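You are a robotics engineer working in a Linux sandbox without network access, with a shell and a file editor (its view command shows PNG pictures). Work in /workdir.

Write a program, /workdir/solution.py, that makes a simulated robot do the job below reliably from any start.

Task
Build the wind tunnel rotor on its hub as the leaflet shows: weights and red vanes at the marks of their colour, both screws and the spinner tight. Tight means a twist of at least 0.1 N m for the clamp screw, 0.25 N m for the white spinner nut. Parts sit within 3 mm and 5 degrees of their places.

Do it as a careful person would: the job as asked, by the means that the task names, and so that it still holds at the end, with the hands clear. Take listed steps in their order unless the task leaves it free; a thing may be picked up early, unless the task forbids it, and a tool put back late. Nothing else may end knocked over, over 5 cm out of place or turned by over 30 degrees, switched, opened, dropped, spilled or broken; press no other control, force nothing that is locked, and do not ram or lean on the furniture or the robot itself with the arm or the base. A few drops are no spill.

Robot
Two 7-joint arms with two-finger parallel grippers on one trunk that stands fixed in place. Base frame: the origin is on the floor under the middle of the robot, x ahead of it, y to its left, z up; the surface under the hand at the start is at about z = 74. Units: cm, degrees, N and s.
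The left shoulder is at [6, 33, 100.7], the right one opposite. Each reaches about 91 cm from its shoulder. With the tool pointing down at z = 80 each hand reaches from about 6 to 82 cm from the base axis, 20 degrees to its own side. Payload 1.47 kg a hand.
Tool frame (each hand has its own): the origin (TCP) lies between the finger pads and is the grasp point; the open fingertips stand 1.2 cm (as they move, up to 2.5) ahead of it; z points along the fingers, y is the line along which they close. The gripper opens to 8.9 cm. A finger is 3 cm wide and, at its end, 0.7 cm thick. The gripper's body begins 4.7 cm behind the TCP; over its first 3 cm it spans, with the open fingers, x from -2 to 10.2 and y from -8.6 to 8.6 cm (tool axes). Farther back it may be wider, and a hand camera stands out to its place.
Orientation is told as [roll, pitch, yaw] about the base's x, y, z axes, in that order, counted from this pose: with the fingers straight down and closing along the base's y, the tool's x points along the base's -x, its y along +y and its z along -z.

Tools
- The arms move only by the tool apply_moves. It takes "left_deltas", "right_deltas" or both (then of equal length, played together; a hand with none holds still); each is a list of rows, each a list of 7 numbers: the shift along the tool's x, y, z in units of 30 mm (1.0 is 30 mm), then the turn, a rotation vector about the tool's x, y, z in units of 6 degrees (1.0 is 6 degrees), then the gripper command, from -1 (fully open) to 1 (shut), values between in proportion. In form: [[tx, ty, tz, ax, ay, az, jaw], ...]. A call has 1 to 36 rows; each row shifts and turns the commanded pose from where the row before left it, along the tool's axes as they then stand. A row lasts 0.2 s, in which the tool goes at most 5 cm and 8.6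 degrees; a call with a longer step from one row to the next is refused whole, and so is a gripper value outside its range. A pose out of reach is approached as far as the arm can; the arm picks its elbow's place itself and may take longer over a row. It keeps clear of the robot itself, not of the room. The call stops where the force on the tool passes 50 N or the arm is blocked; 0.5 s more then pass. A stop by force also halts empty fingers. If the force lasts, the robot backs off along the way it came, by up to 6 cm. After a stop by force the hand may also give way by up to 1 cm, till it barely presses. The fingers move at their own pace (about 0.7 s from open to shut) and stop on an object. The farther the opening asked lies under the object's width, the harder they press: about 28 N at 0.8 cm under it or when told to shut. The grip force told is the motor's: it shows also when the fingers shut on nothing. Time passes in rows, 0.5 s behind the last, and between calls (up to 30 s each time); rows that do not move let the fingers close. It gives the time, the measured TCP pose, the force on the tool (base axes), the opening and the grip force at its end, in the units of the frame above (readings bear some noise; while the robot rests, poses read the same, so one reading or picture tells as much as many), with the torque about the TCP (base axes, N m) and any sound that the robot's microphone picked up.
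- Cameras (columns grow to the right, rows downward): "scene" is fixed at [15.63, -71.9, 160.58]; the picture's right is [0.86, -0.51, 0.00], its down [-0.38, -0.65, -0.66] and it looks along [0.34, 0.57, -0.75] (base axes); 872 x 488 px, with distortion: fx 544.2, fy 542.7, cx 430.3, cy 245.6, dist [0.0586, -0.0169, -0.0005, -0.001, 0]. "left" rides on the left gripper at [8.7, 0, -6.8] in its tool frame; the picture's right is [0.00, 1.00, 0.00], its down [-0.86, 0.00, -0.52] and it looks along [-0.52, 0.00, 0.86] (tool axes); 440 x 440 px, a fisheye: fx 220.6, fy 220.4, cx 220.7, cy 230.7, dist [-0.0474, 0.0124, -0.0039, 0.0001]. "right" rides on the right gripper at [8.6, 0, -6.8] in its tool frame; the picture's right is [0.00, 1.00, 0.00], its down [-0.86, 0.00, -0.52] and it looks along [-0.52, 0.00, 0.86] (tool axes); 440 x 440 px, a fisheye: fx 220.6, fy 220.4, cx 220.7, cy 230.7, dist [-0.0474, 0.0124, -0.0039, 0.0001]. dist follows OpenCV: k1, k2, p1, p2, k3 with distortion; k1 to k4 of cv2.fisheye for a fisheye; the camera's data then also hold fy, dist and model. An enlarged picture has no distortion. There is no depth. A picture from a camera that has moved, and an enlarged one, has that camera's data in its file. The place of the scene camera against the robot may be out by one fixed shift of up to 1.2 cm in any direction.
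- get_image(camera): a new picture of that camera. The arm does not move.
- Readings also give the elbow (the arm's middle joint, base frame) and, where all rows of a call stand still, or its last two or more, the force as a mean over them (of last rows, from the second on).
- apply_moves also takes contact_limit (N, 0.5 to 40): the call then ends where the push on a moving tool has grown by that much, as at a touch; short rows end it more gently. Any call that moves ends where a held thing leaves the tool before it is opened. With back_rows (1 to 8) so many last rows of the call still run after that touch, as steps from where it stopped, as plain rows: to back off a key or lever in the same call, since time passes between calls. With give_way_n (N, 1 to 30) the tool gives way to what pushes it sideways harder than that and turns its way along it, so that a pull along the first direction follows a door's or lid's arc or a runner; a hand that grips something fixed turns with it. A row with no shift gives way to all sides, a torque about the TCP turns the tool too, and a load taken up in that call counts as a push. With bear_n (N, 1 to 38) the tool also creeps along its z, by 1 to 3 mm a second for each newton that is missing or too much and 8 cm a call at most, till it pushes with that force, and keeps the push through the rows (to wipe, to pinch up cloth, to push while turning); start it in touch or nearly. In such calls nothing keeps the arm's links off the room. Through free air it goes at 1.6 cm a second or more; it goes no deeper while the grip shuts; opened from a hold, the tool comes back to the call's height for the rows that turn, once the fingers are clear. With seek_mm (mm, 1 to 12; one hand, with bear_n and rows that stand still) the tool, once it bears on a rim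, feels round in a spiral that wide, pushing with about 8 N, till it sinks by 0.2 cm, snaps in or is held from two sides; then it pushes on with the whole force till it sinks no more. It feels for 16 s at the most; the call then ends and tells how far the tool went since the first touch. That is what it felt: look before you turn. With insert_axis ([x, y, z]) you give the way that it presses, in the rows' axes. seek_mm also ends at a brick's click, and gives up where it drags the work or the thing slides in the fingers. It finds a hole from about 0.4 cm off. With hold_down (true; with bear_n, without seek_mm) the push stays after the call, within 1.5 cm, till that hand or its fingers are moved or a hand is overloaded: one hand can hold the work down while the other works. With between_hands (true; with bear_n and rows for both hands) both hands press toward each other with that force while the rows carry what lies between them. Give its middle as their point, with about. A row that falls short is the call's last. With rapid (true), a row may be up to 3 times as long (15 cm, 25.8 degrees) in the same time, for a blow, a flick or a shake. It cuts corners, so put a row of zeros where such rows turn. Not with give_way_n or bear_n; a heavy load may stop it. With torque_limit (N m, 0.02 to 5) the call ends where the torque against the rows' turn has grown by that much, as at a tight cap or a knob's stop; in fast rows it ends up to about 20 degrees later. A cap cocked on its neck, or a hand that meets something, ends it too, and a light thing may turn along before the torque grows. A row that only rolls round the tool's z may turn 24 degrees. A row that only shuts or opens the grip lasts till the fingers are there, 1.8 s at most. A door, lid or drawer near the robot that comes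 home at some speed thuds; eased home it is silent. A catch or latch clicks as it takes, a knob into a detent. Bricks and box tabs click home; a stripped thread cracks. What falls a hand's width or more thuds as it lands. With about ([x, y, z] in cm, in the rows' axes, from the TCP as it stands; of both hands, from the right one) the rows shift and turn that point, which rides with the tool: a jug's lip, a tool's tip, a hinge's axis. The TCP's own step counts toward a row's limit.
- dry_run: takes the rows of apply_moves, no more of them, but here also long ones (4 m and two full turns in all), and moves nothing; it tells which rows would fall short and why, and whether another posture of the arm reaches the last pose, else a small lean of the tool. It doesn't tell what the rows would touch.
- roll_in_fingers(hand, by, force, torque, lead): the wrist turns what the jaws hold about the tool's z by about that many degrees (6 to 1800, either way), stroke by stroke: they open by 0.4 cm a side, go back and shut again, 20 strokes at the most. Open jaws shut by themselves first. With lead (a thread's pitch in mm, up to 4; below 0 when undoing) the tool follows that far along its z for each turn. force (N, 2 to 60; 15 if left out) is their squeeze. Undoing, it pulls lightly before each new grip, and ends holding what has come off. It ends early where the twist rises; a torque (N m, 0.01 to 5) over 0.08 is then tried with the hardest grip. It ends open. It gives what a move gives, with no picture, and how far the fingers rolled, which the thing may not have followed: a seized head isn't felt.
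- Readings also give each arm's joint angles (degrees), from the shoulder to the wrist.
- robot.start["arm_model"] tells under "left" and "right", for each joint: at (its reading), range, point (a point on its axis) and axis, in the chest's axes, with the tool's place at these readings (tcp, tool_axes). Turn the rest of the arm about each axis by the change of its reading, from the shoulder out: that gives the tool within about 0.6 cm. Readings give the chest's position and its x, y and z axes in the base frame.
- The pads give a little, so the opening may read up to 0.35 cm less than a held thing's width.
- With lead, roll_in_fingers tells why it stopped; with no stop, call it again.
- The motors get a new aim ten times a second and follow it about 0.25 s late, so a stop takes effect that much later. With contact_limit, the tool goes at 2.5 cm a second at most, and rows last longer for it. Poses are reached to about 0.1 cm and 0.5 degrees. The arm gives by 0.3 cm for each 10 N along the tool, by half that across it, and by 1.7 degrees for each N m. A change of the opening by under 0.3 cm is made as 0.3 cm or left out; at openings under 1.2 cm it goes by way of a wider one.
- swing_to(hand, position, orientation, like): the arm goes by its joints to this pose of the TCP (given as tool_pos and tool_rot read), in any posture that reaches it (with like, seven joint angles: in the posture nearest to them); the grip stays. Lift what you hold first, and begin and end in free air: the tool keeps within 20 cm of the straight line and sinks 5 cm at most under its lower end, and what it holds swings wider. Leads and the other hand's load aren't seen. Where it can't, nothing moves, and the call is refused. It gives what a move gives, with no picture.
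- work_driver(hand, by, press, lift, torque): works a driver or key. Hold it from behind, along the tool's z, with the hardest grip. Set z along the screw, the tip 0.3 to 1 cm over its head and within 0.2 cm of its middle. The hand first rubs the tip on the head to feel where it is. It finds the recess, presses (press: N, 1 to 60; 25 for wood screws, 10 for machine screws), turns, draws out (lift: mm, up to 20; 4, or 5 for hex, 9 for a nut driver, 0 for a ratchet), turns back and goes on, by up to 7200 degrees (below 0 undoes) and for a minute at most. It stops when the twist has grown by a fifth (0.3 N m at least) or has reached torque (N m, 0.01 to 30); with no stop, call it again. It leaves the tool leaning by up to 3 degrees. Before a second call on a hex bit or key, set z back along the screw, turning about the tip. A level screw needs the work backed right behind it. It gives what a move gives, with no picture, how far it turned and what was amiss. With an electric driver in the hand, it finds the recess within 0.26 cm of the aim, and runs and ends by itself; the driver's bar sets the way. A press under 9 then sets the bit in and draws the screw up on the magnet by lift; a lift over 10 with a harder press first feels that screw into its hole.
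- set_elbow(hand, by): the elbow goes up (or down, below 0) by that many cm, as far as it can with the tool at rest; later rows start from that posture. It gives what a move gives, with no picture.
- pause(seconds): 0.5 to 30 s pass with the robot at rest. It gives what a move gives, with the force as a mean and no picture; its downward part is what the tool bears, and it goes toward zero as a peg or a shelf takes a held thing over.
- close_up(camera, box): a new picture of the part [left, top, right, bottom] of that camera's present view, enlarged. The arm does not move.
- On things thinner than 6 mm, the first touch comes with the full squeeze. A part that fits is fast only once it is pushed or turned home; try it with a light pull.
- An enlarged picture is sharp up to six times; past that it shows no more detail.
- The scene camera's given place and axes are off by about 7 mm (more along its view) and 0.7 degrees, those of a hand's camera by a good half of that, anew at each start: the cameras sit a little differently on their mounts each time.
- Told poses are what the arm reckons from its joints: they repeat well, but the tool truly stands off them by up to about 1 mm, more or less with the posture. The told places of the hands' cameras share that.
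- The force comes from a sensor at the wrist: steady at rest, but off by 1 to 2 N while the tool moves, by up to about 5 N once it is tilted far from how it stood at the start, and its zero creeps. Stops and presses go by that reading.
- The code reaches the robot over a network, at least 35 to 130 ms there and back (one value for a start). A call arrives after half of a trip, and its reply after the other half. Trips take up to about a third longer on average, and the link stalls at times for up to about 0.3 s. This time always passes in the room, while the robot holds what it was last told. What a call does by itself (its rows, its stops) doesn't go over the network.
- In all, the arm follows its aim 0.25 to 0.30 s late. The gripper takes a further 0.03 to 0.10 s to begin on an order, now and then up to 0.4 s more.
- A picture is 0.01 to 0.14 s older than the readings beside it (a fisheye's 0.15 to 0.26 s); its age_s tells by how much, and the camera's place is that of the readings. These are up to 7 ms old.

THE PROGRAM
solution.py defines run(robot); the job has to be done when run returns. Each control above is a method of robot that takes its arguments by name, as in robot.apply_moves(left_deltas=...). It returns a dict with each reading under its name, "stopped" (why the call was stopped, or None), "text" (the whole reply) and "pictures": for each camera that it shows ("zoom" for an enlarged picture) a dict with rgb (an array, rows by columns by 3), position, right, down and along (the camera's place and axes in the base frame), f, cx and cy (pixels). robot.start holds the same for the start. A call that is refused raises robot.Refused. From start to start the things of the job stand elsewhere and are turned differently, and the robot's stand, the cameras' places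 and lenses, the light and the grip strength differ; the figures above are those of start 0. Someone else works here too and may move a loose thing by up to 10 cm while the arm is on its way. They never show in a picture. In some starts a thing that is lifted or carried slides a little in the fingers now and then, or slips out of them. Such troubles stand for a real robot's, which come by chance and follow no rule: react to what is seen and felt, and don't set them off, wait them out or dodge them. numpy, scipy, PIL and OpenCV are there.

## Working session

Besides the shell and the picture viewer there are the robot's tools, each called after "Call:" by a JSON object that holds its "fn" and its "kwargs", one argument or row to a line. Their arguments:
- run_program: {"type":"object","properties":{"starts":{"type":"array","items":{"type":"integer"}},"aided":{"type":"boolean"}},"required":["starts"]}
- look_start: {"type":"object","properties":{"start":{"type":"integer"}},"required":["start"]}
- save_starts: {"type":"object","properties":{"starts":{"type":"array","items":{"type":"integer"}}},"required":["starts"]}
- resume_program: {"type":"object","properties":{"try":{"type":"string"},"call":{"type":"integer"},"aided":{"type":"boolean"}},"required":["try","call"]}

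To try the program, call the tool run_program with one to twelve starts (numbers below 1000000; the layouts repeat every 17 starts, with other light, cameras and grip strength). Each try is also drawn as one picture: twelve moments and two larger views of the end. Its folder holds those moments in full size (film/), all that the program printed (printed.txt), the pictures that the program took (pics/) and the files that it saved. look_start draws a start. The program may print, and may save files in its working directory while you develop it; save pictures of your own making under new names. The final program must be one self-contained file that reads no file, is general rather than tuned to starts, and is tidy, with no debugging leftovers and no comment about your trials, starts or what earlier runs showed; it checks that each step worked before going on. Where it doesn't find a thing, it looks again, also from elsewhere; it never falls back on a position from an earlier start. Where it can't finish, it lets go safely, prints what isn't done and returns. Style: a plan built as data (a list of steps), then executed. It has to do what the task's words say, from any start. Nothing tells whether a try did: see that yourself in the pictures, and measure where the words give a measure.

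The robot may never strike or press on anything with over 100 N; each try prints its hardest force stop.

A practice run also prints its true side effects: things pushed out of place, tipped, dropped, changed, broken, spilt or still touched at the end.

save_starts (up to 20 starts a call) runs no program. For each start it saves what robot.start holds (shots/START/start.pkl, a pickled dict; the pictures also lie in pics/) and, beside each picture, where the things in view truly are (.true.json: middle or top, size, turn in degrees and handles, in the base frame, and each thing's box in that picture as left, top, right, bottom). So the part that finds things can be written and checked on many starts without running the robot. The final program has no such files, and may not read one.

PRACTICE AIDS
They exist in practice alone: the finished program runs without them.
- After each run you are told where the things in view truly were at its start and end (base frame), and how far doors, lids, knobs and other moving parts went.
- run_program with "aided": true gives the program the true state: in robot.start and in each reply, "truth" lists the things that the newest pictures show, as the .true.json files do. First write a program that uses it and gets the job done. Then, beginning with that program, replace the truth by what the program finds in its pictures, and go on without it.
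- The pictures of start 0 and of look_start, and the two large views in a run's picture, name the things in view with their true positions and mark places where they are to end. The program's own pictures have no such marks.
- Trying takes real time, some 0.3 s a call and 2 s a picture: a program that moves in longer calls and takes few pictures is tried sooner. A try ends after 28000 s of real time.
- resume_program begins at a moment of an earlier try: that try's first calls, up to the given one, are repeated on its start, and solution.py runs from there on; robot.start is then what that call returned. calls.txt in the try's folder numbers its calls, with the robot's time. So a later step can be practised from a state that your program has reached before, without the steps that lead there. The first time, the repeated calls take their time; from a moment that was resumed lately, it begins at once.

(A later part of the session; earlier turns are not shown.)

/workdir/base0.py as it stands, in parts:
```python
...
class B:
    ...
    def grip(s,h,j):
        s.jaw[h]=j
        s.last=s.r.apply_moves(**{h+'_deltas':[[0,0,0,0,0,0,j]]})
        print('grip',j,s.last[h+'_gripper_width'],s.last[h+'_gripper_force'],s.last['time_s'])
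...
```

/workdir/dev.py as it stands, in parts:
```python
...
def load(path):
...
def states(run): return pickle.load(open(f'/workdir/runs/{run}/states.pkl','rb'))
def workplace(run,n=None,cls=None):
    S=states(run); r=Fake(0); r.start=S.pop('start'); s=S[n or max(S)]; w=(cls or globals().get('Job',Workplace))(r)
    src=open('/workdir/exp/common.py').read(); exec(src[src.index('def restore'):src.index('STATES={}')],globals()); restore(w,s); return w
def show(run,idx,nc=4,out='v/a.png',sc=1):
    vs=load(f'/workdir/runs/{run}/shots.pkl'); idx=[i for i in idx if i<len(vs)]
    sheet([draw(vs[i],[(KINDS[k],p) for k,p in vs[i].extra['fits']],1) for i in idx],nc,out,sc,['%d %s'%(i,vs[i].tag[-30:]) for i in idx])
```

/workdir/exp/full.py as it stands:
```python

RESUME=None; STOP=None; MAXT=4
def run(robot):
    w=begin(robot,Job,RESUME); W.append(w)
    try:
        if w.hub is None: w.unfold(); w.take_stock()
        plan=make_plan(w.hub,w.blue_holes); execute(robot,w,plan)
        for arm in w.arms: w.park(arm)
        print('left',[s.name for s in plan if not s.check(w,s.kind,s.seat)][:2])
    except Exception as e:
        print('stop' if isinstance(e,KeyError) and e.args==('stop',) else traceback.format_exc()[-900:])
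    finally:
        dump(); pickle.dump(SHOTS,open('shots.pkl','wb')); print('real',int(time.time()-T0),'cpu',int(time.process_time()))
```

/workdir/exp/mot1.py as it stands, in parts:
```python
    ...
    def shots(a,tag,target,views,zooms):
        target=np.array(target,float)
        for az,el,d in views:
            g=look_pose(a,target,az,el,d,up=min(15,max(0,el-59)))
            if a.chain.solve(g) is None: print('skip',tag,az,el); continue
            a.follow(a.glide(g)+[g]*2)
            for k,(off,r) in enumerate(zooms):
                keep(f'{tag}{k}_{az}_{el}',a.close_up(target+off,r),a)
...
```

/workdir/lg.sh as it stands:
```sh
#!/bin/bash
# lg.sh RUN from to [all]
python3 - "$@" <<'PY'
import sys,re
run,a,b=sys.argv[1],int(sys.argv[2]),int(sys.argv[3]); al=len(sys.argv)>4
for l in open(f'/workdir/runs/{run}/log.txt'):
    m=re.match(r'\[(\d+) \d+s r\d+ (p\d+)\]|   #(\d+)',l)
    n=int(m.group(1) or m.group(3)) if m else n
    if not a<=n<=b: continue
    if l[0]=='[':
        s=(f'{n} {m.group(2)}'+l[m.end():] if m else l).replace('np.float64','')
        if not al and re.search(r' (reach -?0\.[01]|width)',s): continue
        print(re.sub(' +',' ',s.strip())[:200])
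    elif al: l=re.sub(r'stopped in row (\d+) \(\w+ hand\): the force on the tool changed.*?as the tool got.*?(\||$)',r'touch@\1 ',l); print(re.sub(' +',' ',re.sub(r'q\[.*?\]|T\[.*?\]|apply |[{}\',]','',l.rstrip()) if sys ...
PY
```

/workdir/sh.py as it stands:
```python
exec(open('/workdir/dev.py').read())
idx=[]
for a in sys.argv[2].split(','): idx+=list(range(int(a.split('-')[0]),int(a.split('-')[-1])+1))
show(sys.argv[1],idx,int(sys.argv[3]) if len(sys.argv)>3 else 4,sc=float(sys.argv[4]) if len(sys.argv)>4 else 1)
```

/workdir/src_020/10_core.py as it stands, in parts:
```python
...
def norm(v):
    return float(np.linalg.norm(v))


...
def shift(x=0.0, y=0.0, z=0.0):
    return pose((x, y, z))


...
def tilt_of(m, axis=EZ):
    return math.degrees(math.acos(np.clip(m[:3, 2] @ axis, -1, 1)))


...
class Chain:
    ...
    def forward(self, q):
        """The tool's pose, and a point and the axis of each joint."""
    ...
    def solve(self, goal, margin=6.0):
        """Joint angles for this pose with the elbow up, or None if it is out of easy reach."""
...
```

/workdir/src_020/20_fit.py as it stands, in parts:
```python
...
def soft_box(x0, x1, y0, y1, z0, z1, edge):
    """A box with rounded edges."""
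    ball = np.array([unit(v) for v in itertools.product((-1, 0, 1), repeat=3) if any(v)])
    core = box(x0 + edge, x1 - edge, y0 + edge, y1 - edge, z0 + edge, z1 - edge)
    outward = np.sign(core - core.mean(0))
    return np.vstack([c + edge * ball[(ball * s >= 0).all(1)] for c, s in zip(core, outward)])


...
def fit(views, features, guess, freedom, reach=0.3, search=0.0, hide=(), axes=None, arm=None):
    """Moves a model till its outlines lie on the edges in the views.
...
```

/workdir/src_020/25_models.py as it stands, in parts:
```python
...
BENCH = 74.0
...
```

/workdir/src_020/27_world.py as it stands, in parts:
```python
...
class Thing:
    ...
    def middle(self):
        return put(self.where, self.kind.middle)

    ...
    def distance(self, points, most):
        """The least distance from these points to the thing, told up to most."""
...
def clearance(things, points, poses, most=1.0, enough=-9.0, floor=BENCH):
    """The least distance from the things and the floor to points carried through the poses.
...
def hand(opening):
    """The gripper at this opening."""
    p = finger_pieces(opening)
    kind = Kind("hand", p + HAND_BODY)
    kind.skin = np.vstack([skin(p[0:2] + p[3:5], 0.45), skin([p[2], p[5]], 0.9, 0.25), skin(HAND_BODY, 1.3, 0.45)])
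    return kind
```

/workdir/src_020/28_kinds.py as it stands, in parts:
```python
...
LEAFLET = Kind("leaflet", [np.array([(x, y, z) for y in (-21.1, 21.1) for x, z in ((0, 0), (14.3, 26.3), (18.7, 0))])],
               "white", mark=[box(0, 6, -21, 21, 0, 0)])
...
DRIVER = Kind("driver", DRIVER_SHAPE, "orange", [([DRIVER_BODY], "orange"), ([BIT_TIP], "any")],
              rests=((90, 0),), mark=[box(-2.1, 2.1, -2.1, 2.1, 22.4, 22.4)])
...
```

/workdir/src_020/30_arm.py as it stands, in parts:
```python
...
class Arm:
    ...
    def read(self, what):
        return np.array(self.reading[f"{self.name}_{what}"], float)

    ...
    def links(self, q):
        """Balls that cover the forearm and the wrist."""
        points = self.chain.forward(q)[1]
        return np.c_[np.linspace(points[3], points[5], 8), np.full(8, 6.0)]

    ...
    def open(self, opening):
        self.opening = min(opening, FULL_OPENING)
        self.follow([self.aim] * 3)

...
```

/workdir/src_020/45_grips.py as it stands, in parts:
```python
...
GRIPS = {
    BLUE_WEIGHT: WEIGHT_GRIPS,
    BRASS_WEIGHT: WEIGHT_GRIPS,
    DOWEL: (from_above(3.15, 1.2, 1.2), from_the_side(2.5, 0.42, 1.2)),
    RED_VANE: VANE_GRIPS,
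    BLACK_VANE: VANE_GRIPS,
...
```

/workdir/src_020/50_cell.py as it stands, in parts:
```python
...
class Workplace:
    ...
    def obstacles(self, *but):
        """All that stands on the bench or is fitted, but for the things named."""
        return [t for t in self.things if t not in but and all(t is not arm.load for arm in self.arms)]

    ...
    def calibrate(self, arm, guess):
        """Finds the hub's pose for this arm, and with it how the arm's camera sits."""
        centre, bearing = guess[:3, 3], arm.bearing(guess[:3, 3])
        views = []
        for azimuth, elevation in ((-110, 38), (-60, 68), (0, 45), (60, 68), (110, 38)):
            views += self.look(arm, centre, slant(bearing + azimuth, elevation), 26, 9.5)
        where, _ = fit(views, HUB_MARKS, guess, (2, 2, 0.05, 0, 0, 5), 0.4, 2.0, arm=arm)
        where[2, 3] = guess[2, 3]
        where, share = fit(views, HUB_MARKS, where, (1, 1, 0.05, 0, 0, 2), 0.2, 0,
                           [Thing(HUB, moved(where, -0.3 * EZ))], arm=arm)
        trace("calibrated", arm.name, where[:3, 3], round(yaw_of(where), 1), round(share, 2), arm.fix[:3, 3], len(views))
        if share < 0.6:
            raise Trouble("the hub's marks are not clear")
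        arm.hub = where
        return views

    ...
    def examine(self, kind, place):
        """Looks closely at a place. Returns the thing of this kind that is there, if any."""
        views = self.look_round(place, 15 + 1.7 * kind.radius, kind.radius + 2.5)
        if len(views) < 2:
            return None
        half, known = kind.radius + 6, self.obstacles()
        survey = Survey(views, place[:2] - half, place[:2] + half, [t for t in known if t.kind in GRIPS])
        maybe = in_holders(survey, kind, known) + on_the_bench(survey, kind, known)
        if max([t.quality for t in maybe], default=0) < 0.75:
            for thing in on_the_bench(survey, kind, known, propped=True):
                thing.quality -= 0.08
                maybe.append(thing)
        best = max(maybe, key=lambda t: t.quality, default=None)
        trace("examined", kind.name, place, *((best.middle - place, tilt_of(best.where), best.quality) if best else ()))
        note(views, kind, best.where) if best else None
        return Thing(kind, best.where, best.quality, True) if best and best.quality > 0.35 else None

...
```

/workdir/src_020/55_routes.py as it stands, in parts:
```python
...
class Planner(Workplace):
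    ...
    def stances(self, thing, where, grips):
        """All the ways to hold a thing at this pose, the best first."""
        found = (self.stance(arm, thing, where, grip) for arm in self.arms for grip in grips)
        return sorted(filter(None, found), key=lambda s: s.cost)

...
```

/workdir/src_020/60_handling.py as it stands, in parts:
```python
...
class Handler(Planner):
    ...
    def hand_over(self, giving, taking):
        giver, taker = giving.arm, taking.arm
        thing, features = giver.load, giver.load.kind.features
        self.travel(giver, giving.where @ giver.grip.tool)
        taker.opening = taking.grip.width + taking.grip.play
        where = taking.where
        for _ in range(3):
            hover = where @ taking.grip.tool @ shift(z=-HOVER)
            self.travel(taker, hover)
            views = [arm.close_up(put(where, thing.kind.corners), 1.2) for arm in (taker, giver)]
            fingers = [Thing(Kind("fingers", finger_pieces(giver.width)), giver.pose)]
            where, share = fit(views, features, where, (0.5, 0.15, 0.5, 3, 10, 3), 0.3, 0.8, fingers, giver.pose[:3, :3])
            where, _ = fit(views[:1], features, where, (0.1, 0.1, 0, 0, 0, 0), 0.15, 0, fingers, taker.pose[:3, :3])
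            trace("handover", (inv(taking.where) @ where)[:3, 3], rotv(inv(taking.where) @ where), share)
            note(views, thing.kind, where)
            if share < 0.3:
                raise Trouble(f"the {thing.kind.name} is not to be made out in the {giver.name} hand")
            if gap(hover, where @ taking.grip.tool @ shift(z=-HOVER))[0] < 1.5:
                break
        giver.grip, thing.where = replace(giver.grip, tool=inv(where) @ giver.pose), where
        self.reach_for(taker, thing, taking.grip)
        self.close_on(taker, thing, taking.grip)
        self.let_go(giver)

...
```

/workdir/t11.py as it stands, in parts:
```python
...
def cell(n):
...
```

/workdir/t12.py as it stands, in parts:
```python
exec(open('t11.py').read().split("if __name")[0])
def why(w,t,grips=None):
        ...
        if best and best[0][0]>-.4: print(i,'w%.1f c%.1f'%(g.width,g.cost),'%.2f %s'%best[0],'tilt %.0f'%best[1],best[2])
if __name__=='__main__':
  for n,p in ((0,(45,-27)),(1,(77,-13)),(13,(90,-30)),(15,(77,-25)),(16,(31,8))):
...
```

```bash
cd /workdir; cat > an.py <<'EOF'
# anomalies of runs
import sys,re,glob
exec(open('/workdir/dev.py').read())
for d in sorted(glob.glob(f'/workdir/runs/{sys.argv[1]}*'),key=lambda d:int(d.split('start')[1])):
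    run=d.split('/')[-1]; out=[]; step=''; ins=0; seeks=0; lows=[]
    try: S=states(run); w=workplace(run,min(k for k in S if k!='start'))
    except Exception as e: w=None
    worst=(99,); low=(999,)
    for l in open(d+'/log.txt'):
        m=re.match(r'\[(\d+) \d+s r\d+ (p\d+)\] (.*)',l)
        if m:
            n,p,s=m.groups(); s=re.sub(' +',' ',s.replace('np.float64','')); a=s.split(); tag=f'{n}/{p} '
            if a[0]=='STEP': step=s[5:]; ins=0
            if a[0]=='insert': ins+=1; seeks+=ins==2
            if a[0] in('TROUBLE','load2','no') or a[0]=='insert' and ins>2 or a[0] in('sight','handover','aim','examined','calibrated') and re.match(r'0\.[0-4]',a[-1]) or a[0] in('pressed','driven') and abs(float(a[-1])+.07)>.12 or a[0]=='height' and 'pin' not in s and abs(float(a[-1])+.07)>.12 or a[0]=='examined' and s.count('[')<2: out.append(tag+s[:130])
        m=re.match(r'   #(\d+) \w+ (\w) .* q\[(.*?)\] (.*)',l)
        if m:
            r=m.group(4)
            if re.search('passed its limit|blocked|fell short|out of reach|heard: (?!click)',r): out.append('#'+m.group(1)+' '+('seek ' if 'seek_mm' in l else '')+(re.search(r'heard[^|]*',r).group(0) if 'heard' in r else r[:110]))
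            if w:
                arm=w.arms[m.group(2)=='r']; q=np.array(eval(m.group(3)),float); P=arm.chain.forward(q)[1]
                L=np.vstack([arm.links(q),np.c_[np.linspace(P[1],P[3],5),np.full(5,6.)]])
                worst=min(worst,min([(round(t.distance(L,30),1),t.kind.name,m.group(1)) for t in w.things if t.kind in(DRIVER,LEAFLET)],default=(99,))); low=min(low,(round(P[3][2]),m.group(1)))
        if 'refused' in l: out.append(l.strip()[:150])
    print('==',run,'last:',step,'| seeks',seeks,'links',worst,'elbow',low); print('\n'.join('  '+o for o in out)) if out else None
EOF
python3 an.py 020; ./lg.sh 020_start4 620 650; python3 sh.py 020_start9 5,6,113-119,122,136,137
```

```text
== 020_start4 last: tighten the spinner | seeks 7 links (10.8, 'driver', '454') elbow (115, '203')
  411/p88 height black vane 0.07
  531/p111 height clamp disc 0.05
  596/p128 aim [-0. -0.15] [-0.04 -0.1 ] 0.45
  614/p130 TROUBLE fit yellow ring 1 the fingers met something on their way to the yellow ring
  624/p133 examined yellow ring [50.7 46.78 74.9 ] [-3.74 -1.2 0. ] 0.00 0.11
  657/p142 height yellow ring 0.07
== 020_start9 last: tighten the spinner | seeks 9 links (10.6, 'driver', '621') elbow (109, '206')
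  377/p83 TROUBLE fit black vane 3 the black vane slipped out of the right hand
  398/p90 load2 [ 0.15 0.04 -0.1 ] 0.42 0.58 1
  #501 seek stopped in row 3 (right hand): the force on the tool passed its limit at 50 N (the readings are from after the
  527/p116 examined driver [ 55.7 -54.1 85.7] [-0.11 0.32 0. ] 0.00 0.40
  529/p117 sight driver [0.06 0.18] 1.47 0.47
  573/p125 TROUBLE fit yellow ring 1 the yellow ring slipped out of the left hand
  631/p138 load2 [-0.02 0.05 0.71] 0.76 0.54 1
624 p133 examined yellow ring [50.7 46.78 74.9 ] [-3.74 -1.2 0. ] 0.00 0.11
642 p139 examined yellow ring [45.38 44.8 74.9 ] [ 0.04 -0.01 0. ] 0.00 0.69
642 p139 route yellow ring [45.43 44.8 74.9 ] [('left', 5.35, 4.9)]
644 p140 sight yellow ring [-0.04 -0.05] 0.06 1.00
646 p141 sight yellow ring [-0.03 0. ] 1.57 0.99
650 p142 load [ 0.03 0.06 -0. ] 0.00 1.00
```

View /workdir/v/a.png

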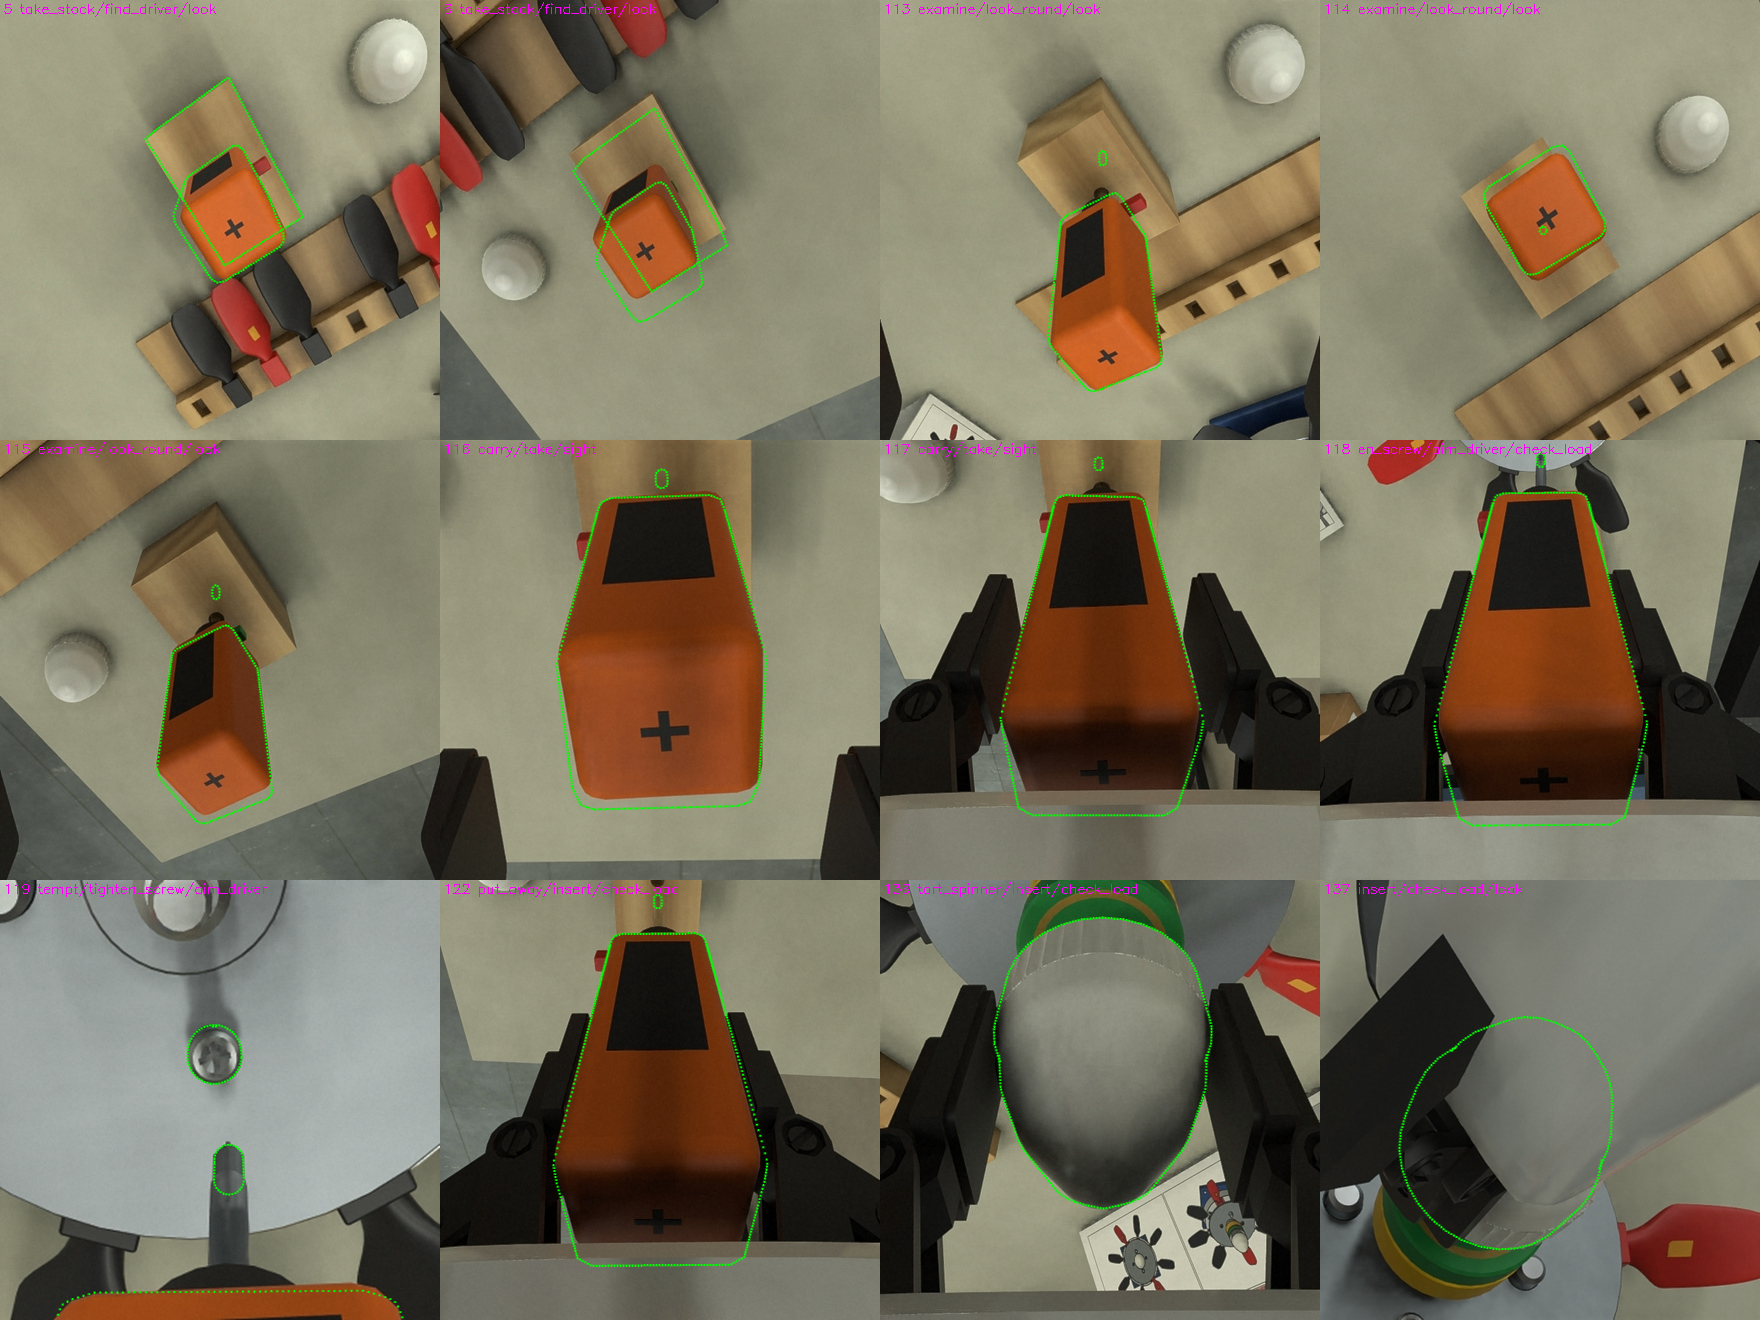

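```bash
cd /workdir; cat > t13.py <<'EOF'
exec(open('t12.py').read().split("if __name__==")[0].replace("if __name","if __name") ) if False else None
exec(open('dev.py').read())
for run,idx in (('020_start9',(113,114,115,116)),):
    vs=load(f'runs/{run}/shots.pkl'); vs=[vs[i] for i in idx]; g=vs[-1].extra['fits'][0][1]
    for top in (21.9,22.1,22.4):
      for lo in (11.1,11.4):
        for e in (.3,.5,.7):
            w,s=fit(vs,[([soft_box(-2.1,2.1,-2.1,2.1,lo,top,e)],'orange')],g,(1,1,0,2,2,5),.4)
            print(top,lo,e,round(s,2),w[:3,3],round(tilt_of(w),1))
EOF
python3 t13.py; python3 - <<'EOF'
import os; os.chdir('/workdir')
s=open('t12.py').read(); exec(s[:s.index("if __name__=='__main__'")].replace('split("if __name")','split("if __name")'))
w=cell(13); t=min(w.things,key=lambda t:norm(t.middle[:2]-(90,-30)))
import io,contextlib
b=io.StringIO()
with contextlib.redirect_stdout(b): why(w,t)
print('\n'.join(l for l in b.getvalue().split('\n') if l.count('None')<6))
print([(s.cost,s.grip.width) for s in w.stances(t,t.where,sum(GRIPS[t.kind],[]))])
EOF
```

```text
21.9 11.1 0.3 0.6 [ 55.945 -53.797  74.5  ] 1.0
21.9 11.1 0.5 0.57 [ 55.799 -53.67   74.5  ] 0.6
21.9 11.1 0.7 0.59 [ 55.797 -53.492  74.5  ] 0.5
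21.9 11.4 0.3 0.57 [ 55.564 -53.637  74.5  ] 0.4
21.9 11.4 0.5 0.62 [ 55.742 -53.499  74.5  ] 0.3
21.9 11.4 0.7 0.57 [ 55.873 -53.266  74.5  ] 1.1
22.1 11.1 0.3 0.28 [ 55.616 -53.975  74.5  ] 1.3
22.1 11.1 0.5 0.77 [ 55.786 -53.719  74.5  ] 0.7
22.1 11.1 0.7 0.64 [ 55.719 -53.54   74.5  ] 0.2
22.1 11.4 0.3 0.37 [ 55.594 -53.669  74.5  ] 0.5
22.1 11.4 0.5 0.83 [ 55.724 -53.533  74.5  ] 0.2
22.1 11.4 0.7 0.64 [ 55.799 -53.326  74.5  ] 0.7
22.4 11.1 0.3 0.3 [ 55.588 -54.085  74.5  ] 1.4
22.4 11.1 0.5 0.53 [ 55.811 -53.691  74.5  ] 0.7
22.4 11.1 0.7 0.65 [ 55.771 -53.552  74.5  ] 0.4
22.4 11.4 0.3 0.26 [ 55.482 -53.798  74.5  ] 0.8
22.4 11.4 0.5 0.55 [ 55.78  -53.551  74.5  ] 0.5
22.4 11.4 0.7 0.64 [ 55.801 -53.354  74.5  ] 0.6
== black vane [ 89.741 -30.06   75.186] z-axis [-0.275  0.928  0.25 ] x [0.961 0.271 0.054]
19 w3.2 c2.8 0.19 bench tilt 27 [[None, None, None], [152, 148, 155]]
25 w3.2 c2.8 0.19 bench tilt 27 [[None, None, None], [-27, -31, -24]]

[]
```

```bash
cd /workdir; python3 - <<'EOF'
exec(open('t11.py').read().split("if __name")[0])
w=cell(13); t=min(w.things,key=lambda t:norm(t.middle[:2]-(90,-30))); R=w.arms[1]
G=sum(GRIPS[t.kind],[])
print(R.chain.limits.tolist())
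for i in (19,21,25,27):
    g=G[i]; T=t.where@g.tool; q=R.chain.solve(T,0)
    print(i,T[:3,2],q,q is not None and [(o.kind.name,round(o.distance(R.links(q),9),1)) for o in w.things if o.distance(R.links(q),9)<9], clearance(w.obstacles(t),hand(4.2).skin,[T@shift(z=-.15)],.2,.15,BENCH-.05))
EOF
```

```text
[[-175.0, 175.0], [-116.0, 118.0], [-175.0, 175.0], [-3.0, 181.0], [-175.0, 175.0], [-95.0, 178.0], [-175.0, 175.0]]
19 [ 0.312  0.332 -0.89 ] [ -5.45   79.713   3.879  27.991  20.791  56.829 152.048] [('driver', -0.0)] 0.2
21 [ 0.604  0.369 -0.706] [-11.459  62.571  15.803  68.66   45.465  18.674 121.021] [('stand', 6.9), ('driver', 3.8)] 0.0971301145171708
25 [ 0.312  0.332 -0.89 ] [ -5.448  79.628   3.882  28.143  20.802  56.761 -27.971] [('driver', -0.0)] 0.2
27 [ 0.604  0.369 -0.706] [-11.457  62.562  15.81   68.677  45.467  18.662 -58.98 ] [('stand', 6.9), ('driver', 3.9)] -2.0666001709426967
```

```bash
cd /workdir && wc -l src/*.py exp/full.py exp/common.py && cat build.sh && cat src/10_core.py src/20_fit.py
```

```text
   214 src/10_core.py
   249 src/20_fit.py
    87 src/25_models.py
   132 src/27_world.py
    55 src/28_kinds.py
   224 src/30_arm.py
   181 src/40_find.py
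    81 src/45_grips.py
   216 src/50_cell.py
   156 src/55_routes.py
   200 src/60_handling.py
   251 src/70_job.py
    13 exp/full.py
    62 exp/common.py
  2121 total
#!/bin/bash
# build.sh [experiment]  -> solution.py
cd /workdir
if [ -n "$1" ]; then cat src/*.py exp/common.py exp/$1.py > solution.py; else cat src/*.py > solution.py; fi
python3 -m py_compile solution.py && echo built $(wc -l < solution.py)
import contextlib
import functools
import itertools
import math
from collections import Counter, namedtuple
from dataclasses import dataclass, replace

import cv2
import numpy as np
from scipy import ndimage
from scipy.optimize import least_squares
from scipy.spatial import ConvexHull
from scipy.spatial.transform import Rotation

# ---------------------------------------------------------------- geometry
# Lengths are in cm, angles in degrees. A pose is a 4 x 4 matrix.

DOWN = np.diag([-1.0, 1.0, -1.0])      # the tool's axes at orientation [0, 0, 0]
EX, EY, EZ = np.eye(3)


def unit(v):
    v = np.asarray(v, float)
    return v / max(np.linalg.norm(v), 1e-12)


def norm(v):
    return float(np.linalg.norm(v))


def wrap(angle, period=360.0):
    return (angle + period / 2) % period - period / 2


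def heading(v):
    return math.degrees(math.atan2(v[1], v[0]))


def ray(angle, length=1.0):
    a = math.radians(angle)
    return np.array([math.cos(a) * length, math.sin(a) * length, 0.0])


def rotm(rotvec):
    """The matrix of a rotation vector given in degrees."""
    return cv2.Rodrigues(np.radians(np.asarray(rotvec, float)))[0]


def rotv(matrix):
    return Rotation.from_matrix(matrix[:3, :3]).as_rotvec(degrees=True)


def pose(p=(0, 0, 0), r=None):
    m = np.eye(4)
    m[:3, 3] = p
    if r is not None:
        m[:3, :3] = r
    return m


def shift(x=0.0, y=0.0, z=0.0):
    return pose((x, y, z))


def turn(x=0.0, y=0.0, z=0.0):
    return pose(r=rotm((x, y, z)))


def inv(m):
    return pose(-m[:3, :3].T @ m[:3, 3], m[:3, :3].T)


def put(m, points):
    return np.asarray(points, float) @ m[:3, :3].T + m[:3, 3]


def moved(m, step):
    return pose(m[:3, 3] + step, m[:3, :3])


def upright(p, yaw):
    """The tool pointing straight down; its camera stands on the side yaw + 180."""
    return pose(p, rotm((0, 0, yaw)) @ DOWN)


def tilt_of(m, axis=EZ):
    return math.degrees(math.acos(np.clip(m[:3, 2] @ axis, -1, 1)))


def yaw_of(m):
    return heading(m[:3, 0])


def align(a, b):
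    """The smallest rotation that takes direction a to direction b."""
    a, b = unit(a), unit(b)
    axis = np.cross(a, b)
    return rotm(unit(axis) * math.degrees(math.atan2(norm(axis), a @ b)))


def gap(a, b):
    """Distance and angle between two poses."""
    return norm(a[:3, 3] - b[:3, 3]), norm(rotv(a[:3, :3].T @ b[:3, :3]))


def between(a, b, share):
    return pose(a[:3, 3] * (1 - share) + b[:3, 3] * share, a[:3, :3] @ rotm(rotv(inv(a) @ b) * share))


class Trouble(Exception):
    """A step did not work out."""


class Lost(Trouble):
    """A thing is not where it was taken to be."""


# -------------------------------------------------------------- kinematics

class Chain:
    """An arm's joints, for judging reach and for choosing which way to turn the wrist."""

    def __init__(self, model, chest):
        self.at = np.array(model["at"], float)
        self.limits = np.array(model["range"], float)
        self.points = put(chest, model["point"])
        self.axes = np.array([unit(chest[:3, :3] @ a) for a in model["axis"]])
        axes = Rotation.from_matrix(np.array(model["tool_axes"]).T).as_matrix()
        self.tool = chest @ pose(model["tcp"], axes)
        self.shoulder = self.points[0]
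        self.sense = self.axes[0][2]

    def forward(self, q):
        """The tool's pose, and a point and the axis of each joint."""
        r, t = np.eye(3), np.zeros(3)
        points, axes = np.empty((7, 3)), np.empty((7, 3))
        for i in range(7):
            points[i], axes[i] = r @ self.points[i] + t, r @ self.axes[i]
            r = rotm(axes[i] * (q[i] - self.at[i])) @ r
            t = points[i] - r @ self.points[i]
        return pose(t, r) @ self.tool, points, axes

    def may_reach(self, goal):
        return norm(put(goal, (0, 0, -20)) - self.shoulder) < 74

    def solve(self, goal, margin=6.0):
        """Joint angles for this pose with the elbow up, or None if it is out of easy reach."""
        if not self.may_reach(goal):
            return None
        to = put(goal, (0, 0, -20)) - self.shoulder
        q = np.array([self.sense * heading(to), 10, 0, 95, 0, 70, 0], float)
        rest = np.array([0, 0, 1.0, 0, 0.15, 0, 0])
        for step in range(40):
            now, points, axes = self.forward(q)
            if step == 0:
                x = now[:3, :3].T @ align(goal[:3, 2], now[:3, 2]) @ goal[:3, 0]
                q[6] += heading(x) * np.sign(axes[6] @ now[:3, 2])
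                continue
            error = np.r_[(goal[:3, 3] - now[:3, 3]) / 30,
                          np.radians(rotv(goal[:3, :3] @ now[:3, :3].T))]
            jac = np.vstack([np.cross(axes, now[:3, 3] - points).T / 30, axes.T])
            back = jac.T @ np.linalg.inv(jac @ jac.T + 2e-4 * np.eye(6))
            pull = (np.eye(7) - back @ jac) @ (-rest * q) * (0.5 if step < 12 else 0)
            change = np.degrees(back @ error) + pull
            q += change * min(1.0, 25 / max(np.abs(change).max(), 1e-9))
            q[3] = min(q[3], 172.0)
            if step > 12 and norm(error) < 1e-3:
                q[6] = wrap(q[6])
                inside = (q[:6] > self.limits[:6, 0] + margin) & (q[:6] < self.limits[:6, 1] - margin)
                return q if inside.all() and q[3] < 168 else None
        return None


# ----------------------------------------------------------------- cameras

class View:
    """An enlarged picture with the place and the lens of its camera."""

    def __init__(self, picture, fix=None):
        self.rgb = picture["rgb"]
        axes = np.column_stack([picture["right"], picture["down"], picture["along"]])
        self.told = pose(picture["position"], Rotation.from_matrix(axes).as_matrix())
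        self.f = np.array([picture["f"], picture.get("fy", picture["f"])], float)
        self.centre = np.array([picture["cx"], picture["cy"]], float)
        self.size = np.array(self.rgb.shape[1::-1])
        self.balance = np.ones(3, np.float32)
        self.channels = {}
        self.fingers = []
        self.correct(np.eye(4) if fix is None else fix)

    def correct(self, fix):
        self.pose = self.told @ fix
        self.eye = self.pose[:3, 3]

    def project(self, points, camera=None):
        camera = self.pose if camera is None else camera
        c = (np.asarray(points, float) - camera[:3, 3]) @ camera[:3, :3]
        return c[..., :2] / np.maximum(c[..., 2:], 0.3) * self.f + self.centre

    def rays(self, pixels):
        xy = (np.asarray(pixels, float) - self.centre) / self.f
        c = np.concatenate([xy, np.ones_like(xy[..., :1])], -1) @ self.pose[:3, :3].T
        return c / np.linalg.norm(c, axis=-1, keepdims=True)

    def at_height(self, pixels, z):
        d = self.rays(pixels)
        return self.eye + d * (z - self.eye[2]) / np.minimum(d[..., 2:], -1e-3)

    def scale(self, point):
        """Pixels per cm at a point."""
        return self.f[0] / max((point - self.eye) @ self.pose[:3, 2], 2.0)

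    def shows(self, pixels, border=0):
        return ((pixels >= border) & (pixels <= self.size - 1 - border)).all(-1)


# ------------------------------------------------------------------ shapes
# A shape is a list of convex pieces, each given by its corners.

def box(x0, x1, y0, y1, z0, z1):
    return np.array(list(itertools.product((x0, x1), (y0, y1), (z0, z1))), float)


def soft_box(x0, x1, y0, y1, z0, z1, edge):
    """A box with rounded edges."""
    ball = np.array([unit(v) for v in itertools.product((-1, 0, 1), repeat=3) if any(v)])
    core = box(x0 + edge, x1 - edge, y0 + edge, y1 - edge, z0 + edge, z1 - edge)
    outward = np.sign(core - core.mean(0))
    return np.vstack([c + edge * ball[(ball * s >= 0).all(1)] for c, s in zip(core, outward)])


def lathe(*profile, sides=32):
    """A body of revolution about z, from (radius, z) pairs."""
    circle = np.array([ray(360 * k / sides) for k in range(sides)])
    return np.vstack([circle * r + z * EZ for r, z in profile])


def hull_of(pixels):
    return cv2.convexHull(pixels.astype(np.float32), returnPoints=False)[:, 0]


def depth_inside(polygon, pixels):
    """How far each pixel lies inside a convex polygon; below 0 outside."""
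    edges = np.roll(polygon, -1, 0) - polygon
    out = np.c_[edges[:, 1], -edges[:, 0]] / np.maximum(np.linalg.norm(edges, axis=1), 1e-9)[:, None]
    return ((polygon * out).sum(1) - pixels @ out.T).min(1)


def silhouette(view, pieces, scale=1.0):
    """The mask of these pieces (in the base frame) in a view."""
    mask = np.zeros(np.round(view.size[::-1] * scale).astype(int), np.uint8)
    for piece in pieces:
        pixels = np.clip((view.project(piece) + 0.5) * scale - 0.5, -4000, 4000)
        cv2.fillConvexPoly(mask, np.round(pixels[hull_of(pixels)] * 16).astype(np.int32), 1, shift=4)
    return mask


def placed(where, shape):
    return [put(where, piece) for piece in shape]


def outline(view, shape, where, spacing):
    """Points on a shape's outline (in its own frame) and their outward normals in the picture."""
    polygons, points, normals, owner = [], [], [], []
    for i, piece in enumerate(shape):
        pixels = view.project(put(where, piece))
        ring = hull_of(pixels)
        polygons.append(pixels[ring])
        ring = np.r_[ring, ring[0]]
        edges = np.diff(pixels[ring], axis=0)
        lengths = np.maximum(np.linalg.norm(edges, axis=1), 1e-9)
        way = np.r_[0, np.cumsum(lengths)]
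        at = np.arange(spacing / 2, way[-1], max(spacing, way[-1] / 600))
        k = np.searchsorted(way, at) - 1
        share = ((at - way[k]) / lengths[k])[:, None]
        points.append(piece[ring[k]] * (1 - share) + piece[ring[k + 1]] * share)
        normals.append(np.c_[edges[k, 1], -edges[k, 0]] / lengths[k, None])
        owner.append(np.full(len(k), i))
    points, normals, owner = np.vstack(points), np.vstack(normals), np.concatenate(owner)
    beside = view.project(put(where, points)) + 1.5 * normals
    free = np.ones(len(points), bool)
    for i, polygon in enumerate(polygons):
        if len(shape) > 1 and len(polygon) > 2:
            free &= (owner == i) | (depth_inside(polygon, beside) < 0)
    return points[free], normals[free]


def sample(image, pixels):
    pixels = np.asarray(pixels, np.float32)
    grid = pixels if pixels.ndim == 3 else pixels[None]
    values = cv2.remap(image, grid[..., 0], grid[..., 1], cv2.INTER_LINEAR,
                       borderMode=cv2.BORDER_REPLICATE)
    return values if pixels.ndim == 3 else values[0]


# ----------------------------------------------------------------- colours

def ramp(x, low, high):
    return np.clip((x - low) / (high - low), 0, 1)


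def white_balance(views):
    """The gains that make the bench grey in these views of one camera."""
    colours = []
    for view in views:
        small = cv2.resize(view.rgb, (110, 110), interpolation=cv2.INTER_AREA).astype(np.float32)
        grey = small.mean(-1)
        even = cv2.morphologyEx(grey, cv2.MORPH_GRADIENT, np.ones((5, 5))) < 0.1 * grey + 1
        colours.append(np.median(small[even & (grey > 0.65 * np.percentile(grey[even], 90))], 0))
    return np.median([c[1] / c for c in colours], 0).astype(np.float32)


# How much a pixel is of each colour, from its redness r and blueness b (logarithms of
# their ratio to green) and from its lightness against the bench's.
COLOURS = {
    "red": lambda r, b, light: ramp(r, 0.2, 0.75) * ramp(b + 0.3 * r, -0.12, 0.0),
    "orange": lambda r, b, light: ramp(r, 0.3, 0.52) * ramp(b + 0.3 * r, 0.0, -0.1),
    "green": lambda r, b, light: ramp(r, -0.1, -0.42) * ramp(b, 0.05, -0.05),
    "blue": lambda r, b, light: ramp(b - r, 0.3, 0.95),
    "yellow": lambda r, b, light: ramp(b + 1.7 * np.abs(r), -0.02, -0.2) * ramp(light, 0.1, 0.2),
    "wood": lambda r, b, light: (ramp(r - b, 0.1, 0.32) * ramp(r, 0.5, 0.38)
                                 * ramp(b + 1.7 * r, -0.2, -0.05) * ramp(b + 0.3 * r, 0.0, -0.05)),
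    "steel": lambda r, b, light: ramp(b - r / 2, 0.025, 0.14) * ramp(b - r, 0.5, 0.35),
    "white": lambda r, b, light: ramp(b - r / 2, 0.02, 0.06) * ramp(b - r, 0.4, 0.3) * ramp(light, 0.45, 0.65),
    "black": lambda r, b, light: (ramp(light - 1.5 * np.clip(b, 0, 0.12), 0.65, 0.25)
                                  * ramp(r - b, 0.3, 0.05) * ramp(b - r, 0.5, 0.3)),
    "vivid": lambda r, b, light: ramp(np.abs(r - b + 0.15), 0.1, 0.9),
    "not bench": lambda r, b, light: 1 - ramp(np.hypot(r, b), 0.11, 0.06) * ramp(light, 0.42, 0.6),
}


def channel(view, name):
    """An image in which things of this colour are high.

    "any" keeps all three colours. "metal" is what glints or is darker than its surroundings.
    """
    if not view.channels:
        rgb = cv2.GaussianBlur(view.rgb.astype(np.float32), (0, 0), 0.8) * view.balance
        r, g, b = cv2.split(np.log(rgb + 12))
        r, b, light = r - g, b - g, rgb.mean(-1)
        bench = light[(np.hypot(r, b) < 0.04) & (light > 70) & (light < 240)]
        level = np.percentile(bench, 60) if len(bench) > 3000 else 170.0
        view.channels = {"any": rgb / 200, "tints": (r, b, light / float(level))}
    if name == "metal" and name not in view.channels:
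        light = view.channels["tints"][2]
        side = 2 * int(view.scale(view.at_height(view.size / 2, BENCH))) + 1
        around = cv2.morphologyEx(light, cv2.MORPH_CLOSE, np.ones((side, side)))
        view.channels[name] = np.maximum(ramp(light / (around + 0.01), 0.85, 0.6), channel(view, "white"))
    elif name not in view.channels:
        view.channels[name] = COLOURS[name](*view.channels["tints"]).astype(np.float32)
    return view.channels[name]


# ---------------------------------------------------------- fitting shapes

def edge_strength(view, colour, pixels, normals, offsets):
    """How sharply the colour falls off along each normal, at each offset."""
    profile = sample(channel(view, colour), pixels[:, None] + normals[:, None] * offsets[None, :, None])
    slope = -ndimage.gaussian_filter1d(profile, 1.6, axis=1, order=1) * 8
    return np.linalg.norm(slope, axis=2) if slope.ndim == 3 else slope


def visible_outline(view, shape, where, fingers, hide):
    spacing = float(np.clip(0.12 * view.scale(where[:3, 3]), 3, 6))
    points, normals = outline(view, shape, where, spacing)
    pixels = view.project(put(where, points))
    keep = view.shows(pixels, 3)
    if keep.any():
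        keep &= sample(fingers, pixels) == 0
        for thing in hide:
            keep &= ~thing.hides(put(where, points), view.eye)
    return points[keep], pixels[keep], normals[keep]


def best_shift(view, traces, reach):
    """The shift in the picture, within reach pixels, at which these outlines meet most edges."""
    step = max(1.0, reach / 22)
    line = np.arange(-reach, reach + step / 2, step)
    shifts = np.stack(np.meshgrid(line, line), -1).reshape(-1, 2)
    total = np.zeros(len(shifts))
    thin = max(1, sum(len(t[2]) for t in traces) // 150)
    for colour, _, pixels, normals in traces:
        image = cv2.GaussianBlur(channel(view, colour), (0, 0), step * 0.6)
        at = pixels[::thin, None] + shifts[None]
        across = normals[::thin, None] * (1 + step * 0.7)
        fall = sample(image, at - across) - sample(image, at + across)
        fall = np.linalg.norm(fall, axis=2) if fall.ndim == 3 else fall
        total += np.tanh(np.maximum(fall, 0) / 0.2).sum(0)
    return shifts[np.argmax(total * (1 - 0.1 * (shifts ** 2).sum(1) / reach ** 2))]


def find_edges(view, colour, pixels, normals, reach):
    """The nearest clear edge along each normal, and whether there is one."""
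    offsets = np.arange(-reach - 3, reach + 3.1, 0.5)
    strength = edge_strength(view, colour, pixels, normals, offsets)
    before, here, after = strength[:, 4:-6], strength[:, 5:-5], strength[:, 6:-4]
    offsets = offsets[5:-5]
    merit = np.where((here >= before) & (here >= after), np.sqrt(np.maximum(here, 0)), 0)
    k = np.argmax(merit * np.exp(-0.6 * (offsets / reach) ** 2), 1)
    i = np.arange(len(k))
    bend = np.minimum(before[i, k] - 2 * here[i, k] + after[i, k], -1e-6)
    offset = offsets[k] + 0.25 * np.clip((before[i, k] - after[i, k]) / bend, -1, 1)
    return pixels + normals * offset[:, None], merit[i, k] ** 2 > 0.055


def fit(views, features, guess, freedom, reach=0.3, search=0.0, hide=(), axes=None, arm=None):
    """Moves a model till its outlines lie on the edges in the views.

    features: (shape, colour) pairs. freedom: how far the guess may be off along and about
    the axes (the base's unless given). hide: things that may stand in the way.
    With arm, the mount of its camera is corrected as well.
    Returns the pose and the share of the outline that was found.
    """
    axes = np.eye(3) if axes is None else axes
    spread = np.r_[freedom, (0.5, 0.5, 0.7, 0.5, 0.5, 0.5) if arm else np.zeros(6)]
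    free = np.flatnonzero(spread)
    x = np.zeros(12)
    if arm:
        x[6:] = np.r_[arm.fix[:3, 3], rotv(arm.fix)]
    masks = [cv2.dilate(silhouette(v, v.fingers), np.ones((7, 7), np.uint8)) for v in views]

    def unpack(x):
        where = pose(guess[:3, 3] + axes @ x[:3], rotm(axes @ x[3:6]) @ guess[:3, :3])
        return where, pose(x[6:9], rotm(x[9:]))

    def misses(x, matches):
        where, fix = unpack(x)
        return np.concatenate([
            ((v.project(put(where, points), v.told @ fix if arm else None) - edges) * normals).sum(1) / scale
            for v, scale, points, edges, normals in matches])

    stages = ([search] if search else []) + [reach, reach * 0.7, reach * 0.45, reach * 0.3, 0.06]
    for stage, span in enumerate(stages):
        where, matches, count = unpack(x)[0], [], 0
        for view, mask in zip(views, masks):
            scale = view.scale(where[:3, 3])
            traces = [(colour, *visible_outline(view, shape, where, mask, hide)) for shape, colour in features]
            traces = [t for t in traces if len(t[1])]
            searching = search and stage == 0 and traces
            offset = best_shift(view, traces, span * scale) if searching else None
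            for colour, points, pixels, normals in traces:
                count += len(points)
                if searching:
                    matches.append((view, scale, points, pixels + offset, normals))
                else:
                    edges, ok = find_edges(view, colour, pixels, normals, max(span * scale, 2.0))
                    matches.append((view, scale, points[ok], edges[ok], normals[ok]))
        if sum(len(m[2]) for m in matches) < 6:
            return guess, 0.0
        noise = np.concatenate([np.full(len(m[2]), max(span / 4, 0.025, 0.6 / m[1])) for m in matches])
        for _ in range(3):
            miss = misses(x, matches)
            jac = np.array([(misses(x + 1e-3 * np.eye(12)[k], matches) - miss) / 1e-3 for k in free])
            weight = 0.2 / (noise ** 2 + miss ** 2)
            prior = 1 / spread[free] ** 2
            if len(free):
                x[free] -= np.linalg.solve((jac * weight) @ jac.T + np.diag(prior),
                                           jac @ (weight * miss) + prior * x[free])
        if arm:
            arm.fix = unpack(x)[1]
            for view in views:
                view.correct(arm.fix)
    return unpack(x)[0], float((np.abs(misses(x, matches)) < 2.4 * noise).sum() / count)
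```

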